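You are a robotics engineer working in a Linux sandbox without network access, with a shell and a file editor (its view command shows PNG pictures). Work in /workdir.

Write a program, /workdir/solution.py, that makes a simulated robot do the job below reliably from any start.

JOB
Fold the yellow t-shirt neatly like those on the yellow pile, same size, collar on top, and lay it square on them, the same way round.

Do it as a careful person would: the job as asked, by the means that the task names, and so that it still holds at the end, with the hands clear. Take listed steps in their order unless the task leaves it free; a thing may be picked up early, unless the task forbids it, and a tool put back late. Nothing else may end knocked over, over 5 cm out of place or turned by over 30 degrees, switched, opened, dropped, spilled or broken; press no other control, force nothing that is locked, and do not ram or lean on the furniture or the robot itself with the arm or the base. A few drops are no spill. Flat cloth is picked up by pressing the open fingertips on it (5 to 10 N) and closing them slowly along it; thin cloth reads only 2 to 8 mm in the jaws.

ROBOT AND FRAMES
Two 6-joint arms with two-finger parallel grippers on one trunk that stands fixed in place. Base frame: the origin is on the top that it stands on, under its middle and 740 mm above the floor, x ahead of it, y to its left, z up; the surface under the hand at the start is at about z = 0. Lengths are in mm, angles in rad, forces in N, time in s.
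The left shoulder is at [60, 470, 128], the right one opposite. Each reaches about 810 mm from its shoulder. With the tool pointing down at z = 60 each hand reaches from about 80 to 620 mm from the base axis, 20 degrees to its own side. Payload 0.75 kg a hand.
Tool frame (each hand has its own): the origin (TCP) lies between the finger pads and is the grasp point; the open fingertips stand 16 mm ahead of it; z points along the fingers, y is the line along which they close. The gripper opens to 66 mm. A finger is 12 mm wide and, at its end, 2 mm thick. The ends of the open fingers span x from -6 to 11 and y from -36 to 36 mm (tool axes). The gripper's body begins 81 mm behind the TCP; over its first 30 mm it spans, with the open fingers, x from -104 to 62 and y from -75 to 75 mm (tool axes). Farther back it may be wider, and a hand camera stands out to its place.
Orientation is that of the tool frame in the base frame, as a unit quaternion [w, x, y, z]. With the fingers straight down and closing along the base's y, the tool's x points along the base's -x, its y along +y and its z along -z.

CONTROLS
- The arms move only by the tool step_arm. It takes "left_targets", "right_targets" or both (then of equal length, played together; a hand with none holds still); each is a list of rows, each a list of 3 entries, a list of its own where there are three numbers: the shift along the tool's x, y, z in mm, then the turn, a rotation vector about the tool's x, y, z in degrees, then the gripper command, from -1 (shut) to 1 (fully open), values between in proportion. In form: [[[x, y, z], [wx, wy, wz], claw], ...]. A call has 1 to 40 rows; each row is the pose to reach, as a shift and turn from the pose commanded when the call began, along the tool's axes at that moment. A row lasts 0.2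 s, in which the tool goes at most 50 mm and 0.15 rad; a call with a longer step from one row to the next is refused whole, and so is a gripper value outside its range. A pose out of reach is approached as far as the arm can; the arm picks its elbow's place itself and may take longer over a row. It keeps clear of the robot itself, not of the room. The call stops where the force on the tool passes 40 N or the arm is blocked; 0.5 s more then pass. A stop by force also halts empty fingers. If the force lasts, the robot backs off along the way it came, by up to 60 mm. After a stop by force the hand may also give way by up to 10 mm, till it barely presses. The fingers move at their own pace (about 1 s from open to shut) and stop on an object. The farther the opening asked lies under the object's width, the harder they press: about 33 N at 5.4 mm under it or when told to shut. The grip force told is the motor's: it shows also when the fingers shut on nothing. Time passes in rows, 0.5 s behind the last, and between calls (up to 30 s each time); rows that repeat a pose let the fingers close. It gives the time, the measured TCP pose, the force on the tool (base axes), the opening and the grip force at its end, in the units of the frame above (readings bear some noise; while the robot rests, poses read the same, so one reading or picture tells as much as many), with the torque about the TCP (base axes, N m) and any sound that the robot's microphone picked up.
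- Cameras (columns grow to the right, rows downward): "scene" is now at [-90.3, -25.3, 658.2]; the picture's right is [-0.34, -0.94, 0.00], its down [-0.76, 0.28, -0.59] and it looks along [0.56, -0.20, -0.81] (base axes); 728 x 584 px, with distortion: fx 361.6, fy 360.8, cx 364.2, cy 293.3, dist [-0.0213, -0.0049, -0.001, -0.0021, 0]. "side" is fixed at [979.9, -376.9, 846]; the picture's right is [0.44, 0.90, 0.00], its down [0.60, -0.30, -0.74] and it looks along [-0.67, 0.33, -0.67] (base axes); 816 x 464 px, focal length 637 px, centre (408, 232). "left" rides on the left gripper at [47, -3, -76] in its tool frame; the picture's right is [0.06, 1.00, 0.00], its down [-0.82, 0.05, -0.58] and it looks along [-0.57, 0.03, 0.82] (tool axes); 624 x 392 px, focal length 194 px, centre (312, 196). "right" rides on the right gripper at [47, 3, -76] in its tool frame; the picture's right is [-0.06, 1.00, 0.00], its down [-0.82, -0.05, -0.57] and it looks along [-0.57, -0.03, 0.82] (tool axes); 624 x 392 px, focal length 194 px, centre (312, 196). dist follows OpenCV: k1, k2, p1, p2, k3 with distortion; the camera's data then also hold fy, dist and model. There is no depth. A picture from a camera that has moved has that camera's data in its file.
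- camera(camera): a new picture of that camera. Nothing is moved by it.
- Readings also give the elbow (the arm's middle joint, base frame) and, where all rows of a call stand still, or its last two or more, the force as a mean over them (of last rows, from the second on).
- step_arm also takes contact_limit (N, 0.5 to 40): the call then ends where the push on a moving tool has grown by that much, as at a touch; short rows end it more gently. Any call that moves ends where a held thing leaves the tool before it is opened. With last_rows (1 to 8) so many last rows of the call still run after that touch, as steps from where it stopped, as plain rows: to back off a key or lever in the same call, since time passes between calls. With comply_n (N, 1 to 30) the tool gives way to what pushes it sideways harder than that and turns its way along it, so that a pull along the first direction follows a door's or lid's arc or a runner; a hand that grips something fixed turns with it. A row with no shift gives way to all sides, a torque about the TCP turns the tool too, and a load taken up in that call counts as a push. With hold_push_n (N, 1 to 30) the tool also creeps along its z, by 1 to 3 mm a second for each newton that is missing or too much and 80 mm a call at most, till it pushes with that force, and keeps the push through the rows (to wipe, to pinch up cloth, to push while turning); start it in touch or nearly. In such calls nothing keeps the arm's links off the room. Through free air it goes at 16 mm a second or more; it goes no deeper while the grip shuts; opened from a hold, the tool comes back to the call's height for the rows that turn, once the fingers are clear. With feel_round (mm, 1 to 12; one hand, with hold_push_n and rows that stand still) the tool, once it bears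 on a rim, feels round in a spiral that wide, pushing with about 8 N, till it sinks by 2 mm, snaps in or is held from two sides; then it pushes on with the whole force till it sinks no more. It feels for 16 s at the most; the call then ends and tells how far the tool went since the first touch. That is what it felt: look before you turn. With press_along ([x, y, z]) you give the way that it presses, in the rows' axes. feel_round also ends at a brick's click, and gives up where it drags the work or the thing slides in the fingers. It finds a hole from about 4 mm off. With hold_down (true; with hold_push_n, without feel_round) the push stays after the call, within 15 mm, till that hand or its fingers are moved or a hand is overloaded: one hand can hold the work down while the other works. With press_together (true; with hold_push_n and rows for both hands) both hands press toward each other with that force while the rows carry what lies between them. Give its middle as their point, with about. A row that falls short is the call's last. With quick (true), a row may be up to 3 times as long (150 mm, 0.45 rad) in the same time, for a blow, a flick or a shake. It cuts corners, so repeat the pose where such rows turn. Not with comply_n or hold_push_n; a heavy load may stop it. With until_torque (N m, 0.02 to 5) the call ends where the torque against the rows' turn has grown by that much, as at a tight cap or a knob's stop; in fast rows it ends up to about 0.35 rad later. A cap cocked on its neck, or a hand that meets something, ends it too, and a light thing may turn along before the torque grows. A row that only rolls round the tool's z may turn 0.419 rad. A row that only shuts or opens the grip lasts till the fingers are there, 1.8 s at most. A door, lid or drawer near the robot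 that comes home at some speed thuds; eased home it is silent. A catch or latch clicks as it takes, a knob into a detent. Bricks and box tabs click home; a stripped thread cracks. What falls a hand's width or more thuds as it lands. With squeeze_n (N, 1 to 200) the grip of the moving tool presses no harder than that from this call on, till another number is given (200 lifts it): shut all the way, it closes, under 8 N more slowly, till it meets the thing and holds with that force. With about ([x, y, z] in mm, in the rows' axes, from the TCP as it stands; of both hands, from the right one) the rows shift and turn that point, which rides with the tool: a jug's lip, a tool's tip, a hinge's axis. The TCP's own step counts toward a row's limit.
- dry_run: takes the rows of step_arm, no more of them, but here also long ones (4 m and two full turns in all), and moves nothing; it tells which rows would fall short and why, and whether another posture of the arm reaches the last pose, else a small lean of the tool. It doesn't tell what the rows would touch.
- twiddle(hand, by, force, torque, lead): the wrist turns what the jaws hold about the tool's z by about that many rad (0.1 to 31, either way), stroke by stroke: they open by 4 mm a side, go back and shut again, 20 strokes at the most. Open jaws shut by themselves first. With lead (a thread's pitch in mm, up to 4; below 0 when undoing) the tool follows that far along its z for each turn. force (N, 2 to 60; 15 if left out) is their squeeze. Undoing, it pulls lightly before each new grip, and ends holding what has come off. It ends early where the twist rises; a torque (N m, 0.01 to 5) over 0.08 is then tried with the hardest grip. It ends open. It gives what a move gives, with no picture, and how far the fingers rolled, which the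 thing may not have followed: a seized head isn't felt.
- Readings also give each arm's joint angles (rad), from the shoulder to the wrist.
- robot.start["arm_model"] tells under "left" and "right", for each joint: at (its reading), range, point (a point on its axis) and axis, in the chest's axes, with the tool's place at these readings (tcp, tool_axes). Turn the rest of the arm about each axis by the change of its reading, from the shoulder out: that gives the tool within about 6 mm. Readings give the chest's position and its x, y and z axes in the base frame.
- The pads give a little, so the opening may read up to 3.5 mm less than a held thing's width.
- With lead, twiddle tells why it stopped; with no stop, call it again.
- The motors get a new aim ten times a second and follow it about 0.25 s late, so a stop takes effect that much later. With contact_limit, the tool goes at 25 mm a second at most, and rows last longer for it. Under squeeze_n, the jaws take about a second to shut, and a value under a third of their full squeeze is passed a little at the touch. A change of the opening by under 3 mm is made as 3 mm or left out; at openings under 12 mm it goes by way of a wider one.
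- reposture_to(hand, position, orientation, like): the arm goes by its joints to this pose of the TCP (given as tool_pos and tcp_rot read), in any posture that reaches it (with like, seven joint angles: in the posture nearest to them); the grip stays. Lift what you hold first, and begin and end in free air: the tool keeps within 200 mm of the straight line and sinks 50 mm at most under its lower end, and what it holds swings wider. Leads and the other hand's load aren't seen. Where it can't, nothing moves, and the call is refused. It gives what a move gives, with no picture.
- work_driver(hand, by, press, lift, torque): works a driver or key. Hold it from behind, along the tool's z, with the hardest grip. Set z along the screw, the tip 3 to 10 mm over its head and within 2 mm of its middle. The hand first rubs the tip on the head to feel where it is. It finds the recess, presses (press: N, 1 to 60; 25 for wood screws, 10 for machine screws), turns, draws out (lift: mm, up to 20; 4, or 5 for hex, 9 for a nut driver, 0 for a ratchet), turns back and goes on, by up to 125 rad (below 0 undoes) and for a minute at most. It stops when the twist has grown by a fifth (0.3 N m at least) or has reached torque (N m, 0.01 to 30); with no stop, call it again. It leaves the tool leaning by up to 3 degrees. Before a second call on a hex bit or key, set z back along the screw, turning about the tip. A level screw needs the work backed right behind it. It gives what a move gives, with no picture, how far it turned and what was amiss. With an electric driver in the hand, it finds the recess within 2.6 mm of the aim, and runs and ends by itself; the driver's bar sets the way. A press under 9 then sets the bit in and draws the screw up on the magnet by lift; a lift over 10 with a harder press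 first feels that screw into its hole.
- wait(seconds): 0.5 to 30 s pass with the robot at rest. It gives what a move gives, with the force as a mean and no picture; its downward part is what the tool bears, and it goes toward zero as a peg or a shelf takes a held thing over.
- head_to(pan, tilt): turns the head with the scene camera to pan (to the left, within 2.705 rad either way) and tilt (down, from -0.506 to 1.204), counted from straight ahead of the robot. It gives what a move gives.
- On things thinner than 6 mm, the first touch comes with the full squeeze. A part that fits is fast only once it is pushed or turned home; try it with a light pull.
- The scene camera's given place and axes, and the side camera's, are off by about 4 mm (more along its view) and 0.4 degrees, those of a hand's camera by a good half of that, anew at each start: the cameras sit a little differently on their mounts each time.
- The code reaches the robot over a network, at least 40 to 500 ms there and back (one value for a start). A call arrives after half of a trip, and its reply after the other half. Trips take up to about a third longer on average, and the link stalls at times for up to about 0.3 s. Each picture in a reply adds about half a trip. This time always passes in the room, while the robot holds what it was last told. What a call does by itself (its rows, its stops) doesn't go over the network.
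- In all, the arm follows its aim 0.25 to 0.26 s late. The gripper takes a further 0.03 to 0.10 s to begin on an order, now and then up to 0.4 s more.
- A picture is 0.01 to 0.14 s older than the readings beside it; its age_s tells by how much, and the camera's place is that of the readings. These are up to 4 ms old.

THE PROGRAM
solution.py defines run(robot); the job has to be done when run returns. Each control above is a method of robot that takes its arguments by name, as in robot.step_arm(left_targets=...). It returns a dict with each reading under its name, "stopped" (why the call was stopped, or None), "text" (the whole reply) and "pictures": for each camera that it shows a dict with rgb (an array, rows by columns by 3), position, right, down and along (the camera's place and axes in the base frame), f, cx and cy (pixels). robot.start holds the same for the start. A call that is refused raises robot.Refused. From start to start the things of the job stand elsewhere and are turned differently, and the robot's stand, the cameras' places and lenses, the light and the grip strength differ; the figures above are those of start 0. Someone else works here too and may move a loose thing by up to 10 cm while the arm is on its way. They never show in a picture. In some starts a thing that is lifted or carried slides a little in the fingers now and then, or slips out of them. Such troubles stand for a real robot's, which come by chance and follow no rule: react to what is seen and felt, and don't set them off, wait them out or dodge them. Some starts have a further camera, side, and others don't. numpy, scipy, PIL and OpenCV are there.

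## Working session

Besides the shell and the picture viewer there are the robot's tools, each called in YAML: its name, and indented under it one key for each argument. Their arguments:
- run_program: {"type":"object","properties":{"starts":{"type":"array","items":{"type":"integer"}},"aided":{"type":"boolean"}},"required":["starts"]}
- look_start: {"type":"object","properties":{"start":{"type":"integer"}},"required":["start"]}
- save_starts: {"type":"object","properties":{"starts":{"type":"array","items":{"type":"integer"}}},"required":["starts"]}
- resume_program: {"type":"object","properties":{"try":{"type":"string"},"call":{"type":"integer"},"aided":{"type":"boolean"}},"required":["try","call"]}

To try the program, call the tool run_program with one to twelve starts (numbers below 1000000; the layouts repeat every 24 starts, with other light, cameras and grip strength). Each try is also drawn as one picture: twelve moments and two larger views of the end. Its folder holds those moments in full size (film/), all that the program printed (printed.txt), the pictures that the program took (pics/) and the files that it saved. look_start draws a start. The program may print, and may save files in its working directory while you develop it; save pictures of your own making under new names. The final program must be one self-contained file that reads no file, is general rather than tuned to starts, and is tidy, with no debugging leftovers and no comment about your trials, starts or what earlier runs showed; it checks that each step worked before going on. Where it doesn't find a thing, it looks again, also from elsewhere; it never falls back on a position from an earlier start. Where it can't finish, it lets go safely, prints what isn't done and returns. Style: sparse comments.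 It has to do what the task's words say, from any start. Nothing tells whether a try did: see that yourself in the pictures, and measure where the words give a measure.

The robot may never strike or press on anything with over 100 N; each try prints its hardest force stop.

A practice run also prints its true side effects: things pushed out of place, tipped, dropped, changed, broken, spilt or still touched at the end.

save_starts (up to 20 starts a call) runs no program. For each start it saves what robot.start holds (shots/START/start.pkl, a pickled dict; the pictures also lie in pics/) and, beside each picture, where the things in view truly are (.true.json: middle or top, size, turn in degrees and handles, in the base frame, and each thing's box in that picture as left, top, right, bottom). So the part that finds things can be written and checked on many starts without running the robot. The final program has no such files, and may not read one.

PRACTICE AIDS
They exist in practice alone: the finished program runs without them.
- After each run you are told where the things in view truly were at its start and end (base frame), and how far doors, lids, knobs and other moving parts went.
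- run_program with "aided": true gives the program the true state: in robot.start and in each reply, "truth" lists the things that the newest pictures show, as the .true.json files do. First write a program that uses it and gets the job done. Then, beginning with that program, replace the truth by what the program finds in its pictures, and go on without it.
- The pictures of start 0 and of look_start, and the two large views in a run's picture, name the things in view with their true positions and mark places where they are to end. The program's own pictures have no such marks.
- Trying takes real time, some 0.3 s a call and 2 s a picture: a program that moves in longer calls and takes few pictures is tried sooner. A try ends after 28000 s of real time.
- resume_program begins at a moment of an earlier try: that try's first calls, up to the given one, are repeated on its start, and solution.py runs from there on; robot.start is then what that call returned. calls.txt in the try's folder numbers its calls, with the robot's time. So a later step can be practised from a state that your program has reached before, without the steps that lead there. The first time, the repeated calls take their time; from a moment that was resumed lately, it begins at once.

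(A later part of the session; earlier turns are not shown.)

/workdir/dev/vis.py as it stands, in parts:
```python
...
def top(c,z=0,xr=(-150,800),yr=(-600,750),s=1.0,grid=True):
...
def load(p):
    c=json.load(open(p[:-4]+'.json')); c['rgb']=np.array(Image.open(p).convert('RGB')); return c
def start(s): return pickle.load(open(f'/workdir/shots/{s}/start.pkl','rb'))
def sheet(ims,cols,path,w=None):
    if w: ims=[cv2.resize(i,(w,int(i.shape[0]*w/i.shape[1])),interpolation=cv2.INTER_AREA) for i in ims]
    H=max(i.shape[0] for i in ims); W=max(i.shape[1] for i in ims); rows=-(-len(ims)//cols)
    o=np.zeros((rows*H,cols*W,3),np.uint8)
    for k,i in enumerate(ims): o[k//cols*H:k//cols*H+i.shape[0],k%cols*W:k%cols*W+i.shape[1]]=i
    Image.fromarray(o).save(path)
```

View /workdir/tmp/b.png

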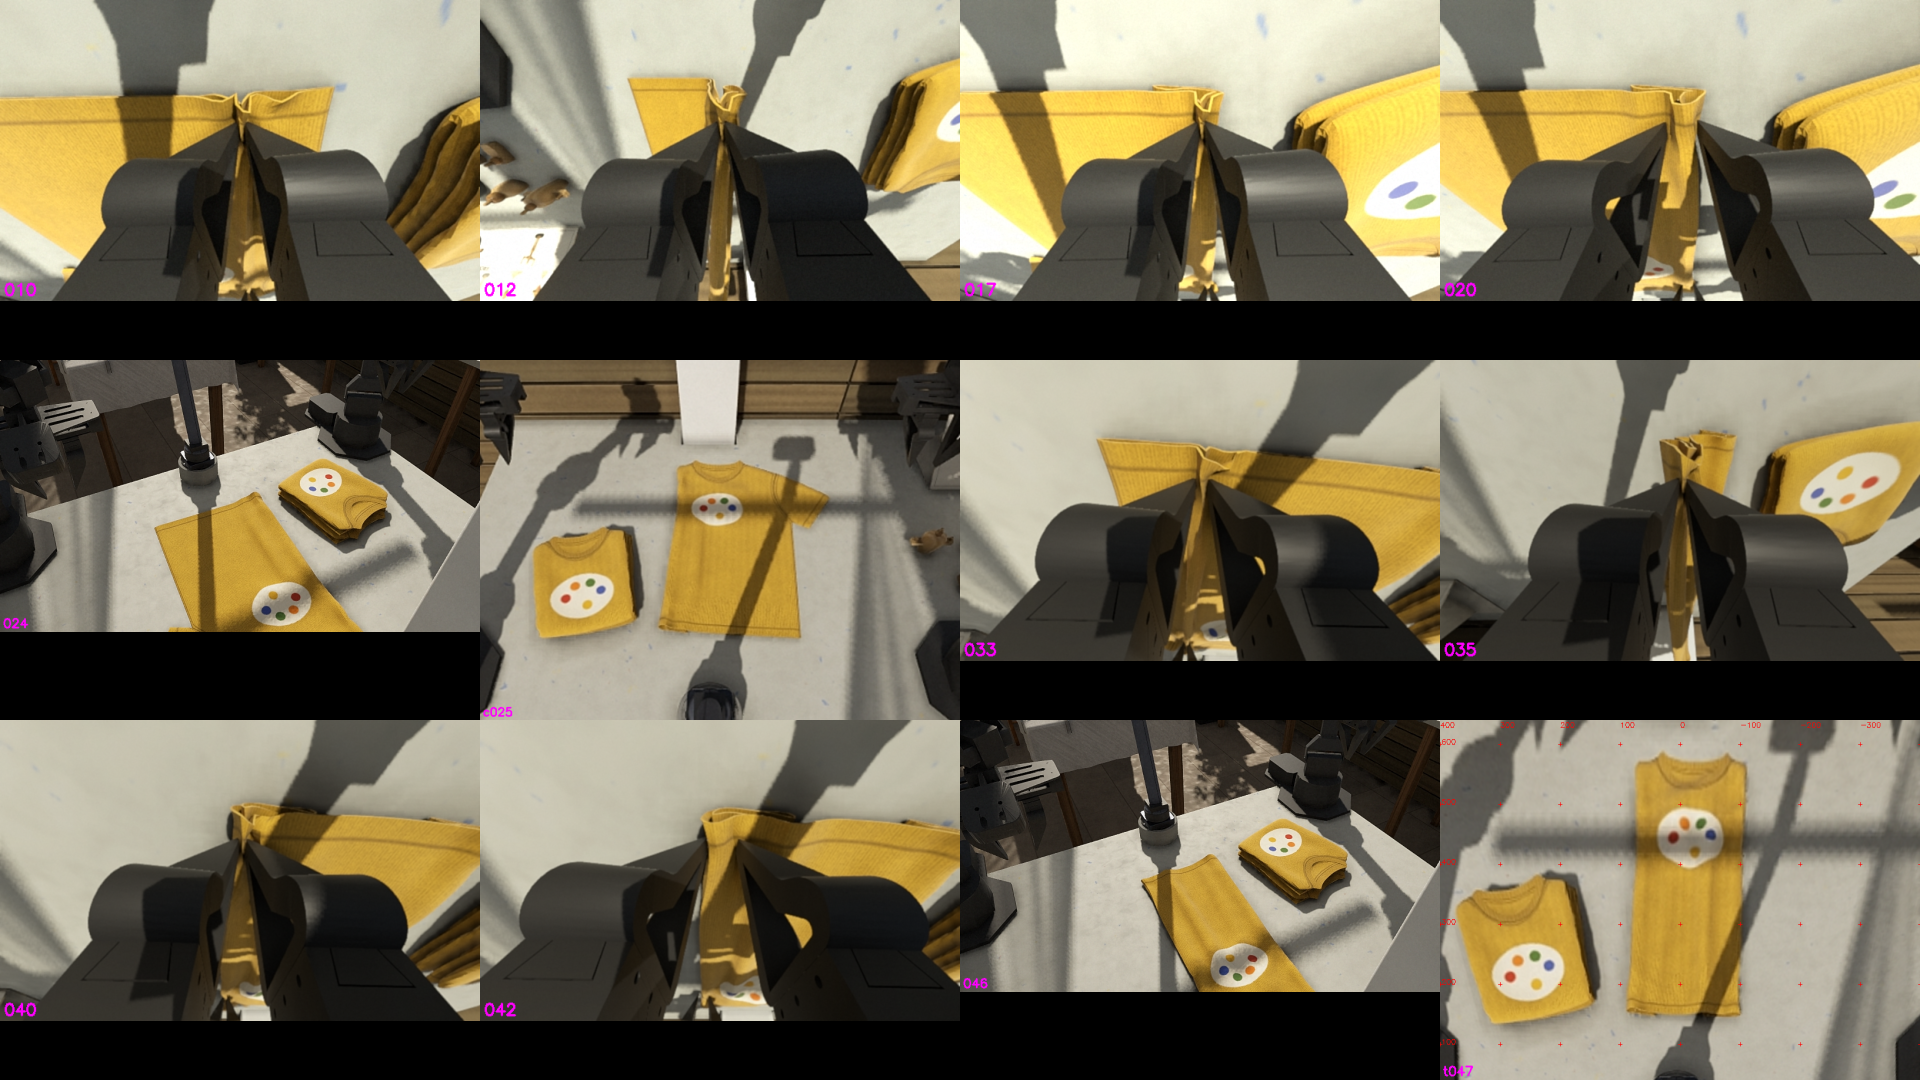

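View /workdir/tmp/a.png

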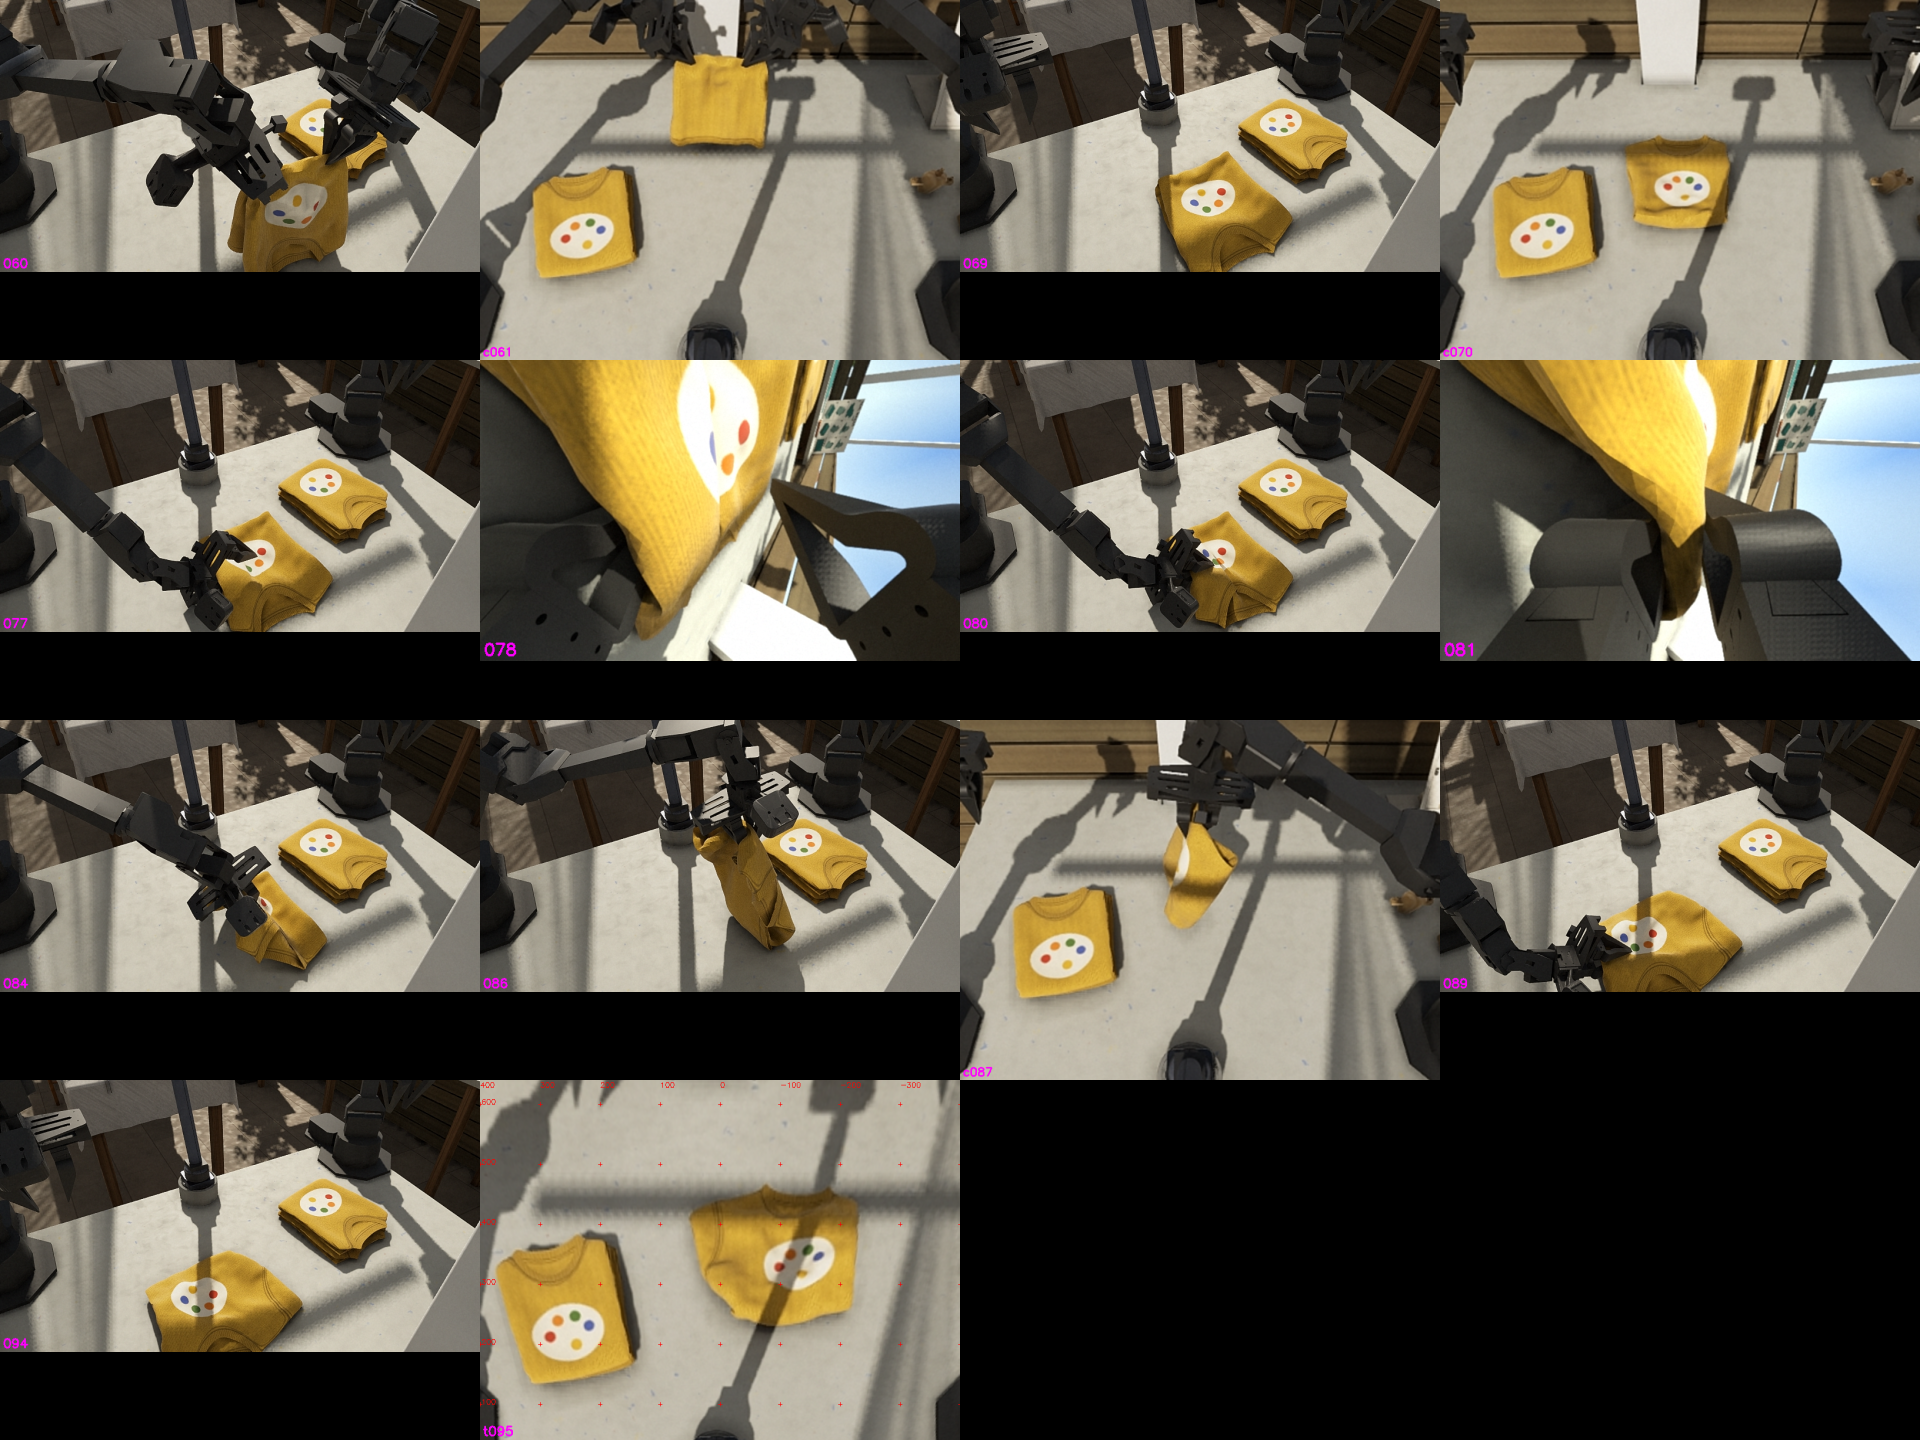

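```bash
cd /workdir && ls runs/*/q.txt && python3 - <<'E'
import json,glob,numpy as np,pickle
s=pickle.load(open('shots/1/start.pkl','rb'))
for j in s['arm_model']['left']['joints'] if 'joints' in s['arm_model']['left'] else s['arm_model']['left'].items(): print(j)
print([k for k in s])
rows=[]
for f in sorted(glob.glob('runs/*/q.txt')):
    last={}
    for l in open(f):
        tag,h,seq,q,ja=json.loads(l); seq=np.array(seq); q=np.array(q)
        prev=last.get(h); full=seq if prev is None else np.vstack([prev,seq]); last[h]=seq[-1]
        rows.append((f,tag,h,full,q,ja))
for f,tag,h,full,q,ja in rows:
    if tag in('press','shut','open','slide','down') : continue
    n=min(len(full)-1,4)
    print(f[5:8],tag.ljust(5),h[0],'q',np.degrees(full[-1][:3]).round(0),'dq',np.degrees(full[-1]-full[-1-n])[:3].round(1),'err',np.degrees(q-full[-1])[:3].round(2))
E
```

```text
runs/006_start1/q.txt
runs/007_start1/q.txt
runs/008_start1/q.txt
runs/009_start1/q.txt
('at', [0.92084, 0.36984, 0.0, 1.13342, 0.0, 1.65161, 0.91822])
('range', [[-3.05433, 3.05433], [-1.81514, 1.22173], [0.0, 0.0], [0.03491, 3.10669], [-3.05433, 3.05433], [-1.8326, 2.19911], [-3.05433, 3.05433]])
('point', [[60.0, 470.0, -48.0], [60.0, 470.0, 0.0], [60.0, 470.0, 0.0], [159.2, 339.5, 258.2], [280.0, 180.6, 271.7], [340.4, 101.2, 278.5], [339.5, 102.3, 173.7]])
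('axis', [[0.0, 0.0, -1.0], [0.7961, 0.6052, 0.0], [0.0, 0.0, 0.0], [0.7961, 0.6052, 0.0], [-0.6038, 0.7943, -0.0675], [0.7961, 0.6052, 0.0001], [0.008, -0.0106, 0.9999]])
('slides', [False, False, False, False, False, False, False])
('tcp', [338.8, 103.3, 78.7])
('tool_axes', [[-1.0, 0.0017, 0.0072], [0.0017, 0.9999, 0.0106], [-0.0072, 0.0106, -0.9999]])
['stopped', 'text', 't', 'left_tool_pos', 'left_tcp_rot', 'left_contact_force', 'left_torque', 'left_opening', 'left_gripper_force', 'left_joint angles', 'left_elbow', 'right_tool_pos', 'right_tcp_rot', 'right_contact_force', 'right_torque', 'right_opening', 'right_gripper_force', 'right_joint angles', 'right_elbow', 'chest position', 'chest axes', 'head pan, tilt', 'pictures', 'arm_model']
006 appr  l q [-53.  69.  27.] dq [ 0.2 11.5 -3.7] err [-0.12 -1.67  1.7 ]
006 appr  r q [77. 44. 69.] dq [ 5.5 11.8  0. ] err [-0.12 -0.32 -0.47]
006 trim  l q [-53.  71.  27.] dq [ 0.2  1.4 -0. ] err [-0.29 -0.87  0.55]
006 trim  r q [77. 44. 70.] dq [0.3 0.6 1.2] err [-0.2  -0.38 -0.25]
006 lift  l q [-57.  61.  26.] dq [-1.5 -1.8  0. ] err [-0.08  1.99  0.32]
006 lift  r q [74. 19. 84.] dq [ -1.5 -10.2   5.7] err [ 0.36  1.14 -0.25]
006 lay   l q [-55.  63.  26.] dq [2.  0.6 0. ] err [-0.21  0.23 -0.97]
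006 lay   r q [76. 34. 78.] dq [ 1.1  8.4 -6.7] err [-0.14 -0.26  0.17]
006 lay   l q [-52.  66.  27.] dq [ 2.3  2.7 -0.1] err [-0.1  -0.17 -0.5 ]
006 lay   r q [77. 46. 63.] dq [  1.1   9.6 -12. ] err [ 0.04 -0.19  0.28]
006 lay   l q [-48.  57.  52.] dq [ 3.7 -9.5 25.3] err [-0.66  1.02 -1.93]
006 lay   r q [78. 59. 42.] dq [  1.1  13.5 -20.9] err [-0.18 -0.5   0.37]
006 free  l q [-47.  50.  50.] dq [ 0.9 -5.3 -1.6] err [-0.14  2.18  0.38]
006 free  r q [79. 60. 26.] dq [  0.2   1.  -12.9] err [ 0.01  1.78 -3.07]
006 park  l q [-36.  -1.  77.] dq [  5.9 -16.4   4.6] err [-0.53  0.95 -0.51]
006 park  r q [36. -1. 77.] dq [-24.1 -14.6   3.1] err [-0.18  0.67  0.44]
006 appr  r q [46. 50. 64.] dq [ 0.9 13.8 -4.5] err [ 0.12 -0.34 -0.48]
006 appr  l q [-79.  63.  33.] dq [ -3.6  18.9 -17.4] err [ 0.15 -0.58 -0.86]
006 trim  r q [46. 50. 64.] dq [-0.2  0.8  0.8] err [ 0.31 -0.29 -0.39]
006 trim  l q [-80.  63.  36.] dq [-0.4  0.2  2.8] err [ 0.12 -0.12 -1.56]
006 lift  r q [54. 54. 27.] dq [ 3.  -4.5 -0. ] err [ 0.23  2.36 -0.35]
006 lift  l q [-77.  35.  61.] dq [  1.4 -10.9   9.4] err [-0.15  1.7  -0.3 ]
006 lay   r q [53. 62. 27.] dq [-0.5  4.8  0.2] err [ 0.22 -0.02 -0.45]
006 lay   l q [-76.  36.  74.] dq [ 0.5 -0.4  9.5] err [-0.19  0.02 -0.97]
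006 lay   r q [50. 58. 43.] dq [-2.5 -2.8 12.1] err [ 0.18  1.98 -0.41]
006 lay   l q [-78.  49.  58.] dq [ -1.3   9.8 -12.7] err [ 0.22 -0.56  0.22]
006 lay   r q [46. 51. 63.] dq [-3.8 -6.9 20.3] err [ 0.53  0.28 -0.88]
006 lay   l q [-79.  63.  35.] dq [ -1.4  14.6 -23.2] err [ 0.45 -0.86  0.88]
006 free  r q [45. 43. 62.] dq [-0.9 -5.7 -1.4] err [0.24 1.54 0.87]
006 free  l q [-80.  60.  26.] dq [-0.3 -3.1 -4.9] err [0.27 1.85 0.7 ]
006 park  l q [-36.  -1.  77.] dq [ 24.8 -14.3   2.7] err [0.56 0.81 0.36]
006 park  r q [36. -1. 77.] dq [ -4.7 -14.    1.6] err [-0.22  0.8   0.25]
007 pre   l q [-39.  19.  79.] dq [-2.5  5.6  1.3] err [-0.03 -1.83 -0.44]
007 pre   r q [38. 14. 86.] dq [2.3 3.9 3.9] err [-0.02 -1.84  0.17]
007 appr  l q [-48.  39.  79.] dq [-4.2 12.3  0.1] err [-0.31 -1.82 -0.67]
007 appr  r q [47. 35. 86.] dq [ 4.2 13.   0.2] err [ 0.1  -1.86 -0.29]
007 trim  l q [-49.  40.  82.] dq [-0.1  1.6  2.6] err [-0.24 -1.69 -0.89]
007 trim  r q [47. 37. 87.] dq [-0.1  2.1  1.5] err [ 0.15 -1.96 -0.09]
007 lift  l q [-45.  37.  57.] dq [  2.2   1.2 -15.6] err [-0.59 -0.18  0.15]
007 lift  r q [43. 32. 65.] dq [ -2.5   0.2 -14.1] err [ 0.22 -0.09  0.89]
007 lift  l q [-41.  43.  26.] dq [  2.7   3.2 -17.9] err [-0.28  1.62 -1.71]
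007 lift  r q [39. 43. 26.] dq [ -2.8   8.7 -28.3] err [ 0.43 -1.9   1.93]
007 lay   l q [-69.  24. 105.] dq [-8.2  0.4  9.8] err [ 0.04 -0.4  -0.34]
007 lay   r q [ 70.  22. 108.] dq [9.  1.3 8.7] err [ 0.41 -1.32 -0.02]
007 free  l q [-71.  16. 100.] dq [-1.2 -6.1 -4.3] err [-0.63  0.78  0.52]
007 free  r q [ 71.  13. 103.] dq [ 1.3 -6.3 -4.5] err [0.54 0.08 0.89]
007 post  l q [-44.  -2.  98.] dq [ 22.4 -12.9  -3.4] err [-1.21 -0.12  0.55]
007 post  r q [ 44.  -7. 102.] dq [-23.1 -15.   -2.2] err [ 0.86 -0.44  0.94]
007 park  l q [-36.  -1.  77.] dq [ 1.  -1.  -5.2] err [-0.35 -0.89  0.46]
007 park  r q [36. -1. 77.] dq [-0.7  0.6 -6.8] err [-0.01 -1.58  0.21]
008 pre   l q [-55.  47.  35.] dq [ -3.1  21.  -25.6] err [-0.63 -1.81  0.61]
008 appr  l q [-55.  50.  58.] dq [ 0.   4.2 14.9] err [-0.4  -1.85 -0.49]
008 trim  l q [-55.  52.  60.] dq [0.1 1.6 2.4] err [-0.23 -1.49 -0.81]
008 lift  l q [-54.  49.  38.] dq [  1.    0.5 -15.6] err [-0.43  0.41 -0.73]
008 lift  l q [-26.   7.  68.] dq [ 10.1 -10.8  12.4] err [-0.32 -0.05 -0.07]
008 lay   l q [-33.  -2.  98.] dq [-7.  -7.3 18.1] err [ 0.12  0.1  -0.6 ]
008 lay   l q [-93.  -1. 132.] dq [-15.2   8.2   3.1] err [-0.05 -1.31 -0.4 ]
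008 free  l q [-100.  -10.  117.] dq [ 0.  -7.2 -9.7] err [-1.33  0.27  0.52]
008 park  l q [-36.  -1.  77.] dq [ 22.9   9.1 -18.4] err [-0.55 -2.2   0.74]
008 park  r q [36. -1. 77.] dq [ 0.1 -0.3 -0.1] err [-0.39 -0.21 -0.03]
009 pre   l q [-40.  19.  81.] dq [-3.   5.2  2.5] err [ 0.07 -1.71 -0.64]
009 pre   r q [39. 14. 88.] dq [2.9 3.6 4.9] err [-0.04 -1.63 -0.08]
009 appr  l q [-48.  39.  81.] dq [-4.  12.6  0.3] err [-0.06 -1.74 -0.73]
009 appr  r q [47. 35. 88.] dq [ 4.1 13.3  0.3] err [ 0.1  -1.74 -0.56]
009 trim  l q [-49.  41.  83.] dq [-0.1  1.8  2.4] err [-0.13 -1.62 -1.13]
009 trim  r q [47. 37. 89.] dq [-0.1  2.2  1.5] err [ 0.17 -1.85 -0.41]
009 lift  l q [-41.  49.  27.] dq [  4.5  11.3 -34.2] err [-0.68 -0.42 -1.39]
009 lift  r q [39. 42. 38.] dq [ -4.9   9.9 -31.4] err [ 0.49 -1.18  0.38]
009 lay   l q [-79.  27. 111.] dq [-14.5   3.5  11.4] err [11.02 -2.83 -8.45]
009 lay   r q [ 81.  25. 113.] dq [15.5  5.   9.5] err [-12.69  -4.68  -7.21]
009 free  l q [-80.  14. 104.] dq [ 5.2 -7.6 -6.9] err [ 9.98  9.51 -0.02]
009 free  r q [ 82.  13. 106.] dq [-5.4 -8.3 -6.3] err [-12.96   7.93   0.23]
009 post  l q [-44.  -2.  99.] dq [ 18.8 -14.2  -6.6] err [0.31 0.04 0.8 ]
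009 post  r q [ 45.  -7. 104.] dq [-17.7 -15.9  -4.6] err [-0.52 -0.18  1.31]
009 park  l q [-36.  -1.  77.] dq [ 0.7 -1.3 -5. ] err [ 1.64 -0.81  0.96]
009 park  r q [36. -1. 77.] dq [-0.4  0.2 -6.6] err [-1.19 -1.33  0.94]
009 pre   r q [ 31.  27. 112.] dq [ 3.2 22.9  7.4] err [ 0.08 -1.84  0.37]
009 pre   r q [ 31.  32. 112.] dq [-0.5  4.3  0.1] err [ 0.3  -1.54  0.32]
009 lift  r q [50. 32. 80.] dq [  6.3  -4.1 -18. ] err [-0.21  0.56  1.21]
009 lift  r q [60. 48. 26.] dq [  5.   10.4 -31. ] err [-0.43 -1.62  1.68]
009 lay   r q [ 24.  29. 117.] dq [-18.    4.   20.5] err [ 0.1  -0.73 -0.17]
009 free  r q [ 10.   9. 117.] dq [ -1.3 -10.3  -4.3] err [-0.19  0.61  1.07]
009 park  l q [-36.  -1.  77.] dq [0. 0. 0.] err [ 1.65 -1.06  0.44]
009 park  r q [36. -1. 77.] dq [ 17.7   2.4 -26. ] err [-1.36 -1.92  1.01]
```

```bash
cd /workdir && python3 - <<'E'
import json,numpy as np,pickle,sys
sys.path.insert(0,'dev')
from vis import *
ims=[]
for s in range(12):
    T={}
    for cam in ('scene','side','left','right'):
        try:
            for t in json.load(open(f'shots/{s}/pics/000_{cam}.true.json'))['things']: T[t['name']+str(t['centre'][2]>20)]=t
        except Exception as e: pass
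    t=T['yellow t-shirtFalse']; c=np.array(t['own_corners']); o=c[:2,:2].mean(0); n=np.array(t['neck'][:2])
    p=T['folded yellow t-shirtTrue']; st=start(s)
    print(s,'hem',o,'yaw',np.degrees(np.arctan2(*(n-o)[::-1])).round(1),'pile',p['centre'][:2],p['yaw']+90,st['left_tool_pos'],st['left_tcp_rot'],st['right_tool_pos'],st['right_tcp_rot'],list(st['pictures']))
    ims.append(top(st['pictures']['scene'],0,xr=(-100,800),yr=(-600,750),s=2))
sheet(ims,3,'tmp/a.png')
E
```

```text
0 hem [172.  -48.5] yaw -8.5 pile [350.0, 330.0] 3.0 [338.8, 103.7, 236.2] [-0.004, 0.001, 1.0, 0.006] [304.8, -180.7, 272.4] [-0.003, -0.001, 1.0, -0.004] ['scene', 'right', 'left', 'side']
1 hem [141.5 -82. ] yaw -1.5 pile [249.0, 242.0] 14.0 [338.6, 103.4, 206.8] [-0.004, 0.001, 1.0, 0.005] [310.9, -170.0, 268.9] [-0.002, 0.0, 1.0, -0.005] ['scene', 'right', 'left', 'side']
2 hem [228.5 -26. ] yaw -7.3 pile [215.0, 247.0] 23.0 [330.1, 127.8, 207.0] [-0.005, 0.0, 1.0, 0.005] [409.3, -271.8, 207.6] [-0.003, -0.002, 1.0, -0.004] ['scene', 'right', 'left', 'side']
3 hem [142.  -40.5] yaw -6.3 pile [213.0, 255.0] -8.0 [345.1, 80.7, 231.0] [-0.003, 0.0, 1.0, 0.006] [298.2, -191.8, 265.4] [-0.004, -0.001, 1.0, -0.004] ['scene', 'right', 'left', 'side']
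4 hem [178. -66.] yaw -1.1 pile [283.0, 255.0] -9.0 [334.4, 117.4, 207.1] [-0.004, 0.001, 1.0, 0.005] [312.3, -167.5, 260.3] [-0.003, 0.0, 1.0, -0.004] ['scene', 'right', 'left', 'side']
5 hem [ 167.5 -113. ] yaw 11.8 pile [222.0, 267.0] 26.0 [342.0, 93.5, 230.4] [-0.004, 0.0, 1.0, 0.006] [314.1, -164.1, 251.4] [-0.004, -0.001, 1.0, -0.004] ['scene', 'right', 'left', 'side']
6 hem [233.5 -89. ] yaw -2.9 pile [248.0, 255.0] -19.0 [345.1, 81.0, 206.3] [-0.003, 0.001, 1.0, 0.005] [340.0, -244.0, 243.4] [-0.004, -0.001, 1.0, -0.003] ['scene', 'right', 'left', 'side']
7 hem [ 214.  -121.5] yaw 3.8 pile [244.0, 300.0] -11.0 [333.3, 119.6, 207.0] [-0.003, 0.0, 1.0, 0.005] [395.9, -470.5, 205.0] [-0.003, 0.0, 1.0, 0.002] ['scene', 'right', 'left', 'side']
8 hem [184.5 -30.5] yaw -4.8 pile [331.0, 404.0] 26.0 [323.4, 144.8, 269.1] [-0.004, 0.001, 1.0, 0.005] [271.6, -102.3, 207.1] [-0.003, 0.001, 1.0, -0.005] ['scene', 'right', 'left', 'side']
9 hem [144.5 174. ] yaw -11.6 pile [344.0, 579.0] 2.0 [368.7, 403.1, 276.9] [-0.003, 0.001, 1.0, 0.002] [289.7, 0.8, 205.6] [-0.003, 0.0, 1.0, -0.006] ['scene', 'right', 'left', 'side']
10 hem [163.   57.5] yaw 16.4 pile [374.0, 592.0] 4.0 [373.7, 428.8, 300.7] [-0.005, 0.0, 1.0, 0.0] [289.9, -10.1, 205.8] [-0.003, -0.001, 1.0, -0.006] ['scene', 'right', 'left', 'side']
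11 hem [148.   3.] yaw 3.0 pile [326.0, 432.0] 8.0 [298.4, 191.3, 254.3] [-0.004, 0.001, 1.0, 0.004] [338.6, -102.4, 206.7] [-0.004, -0.001, 1.0, -0.004] ['scene', 'right', 'left', 'side']
```

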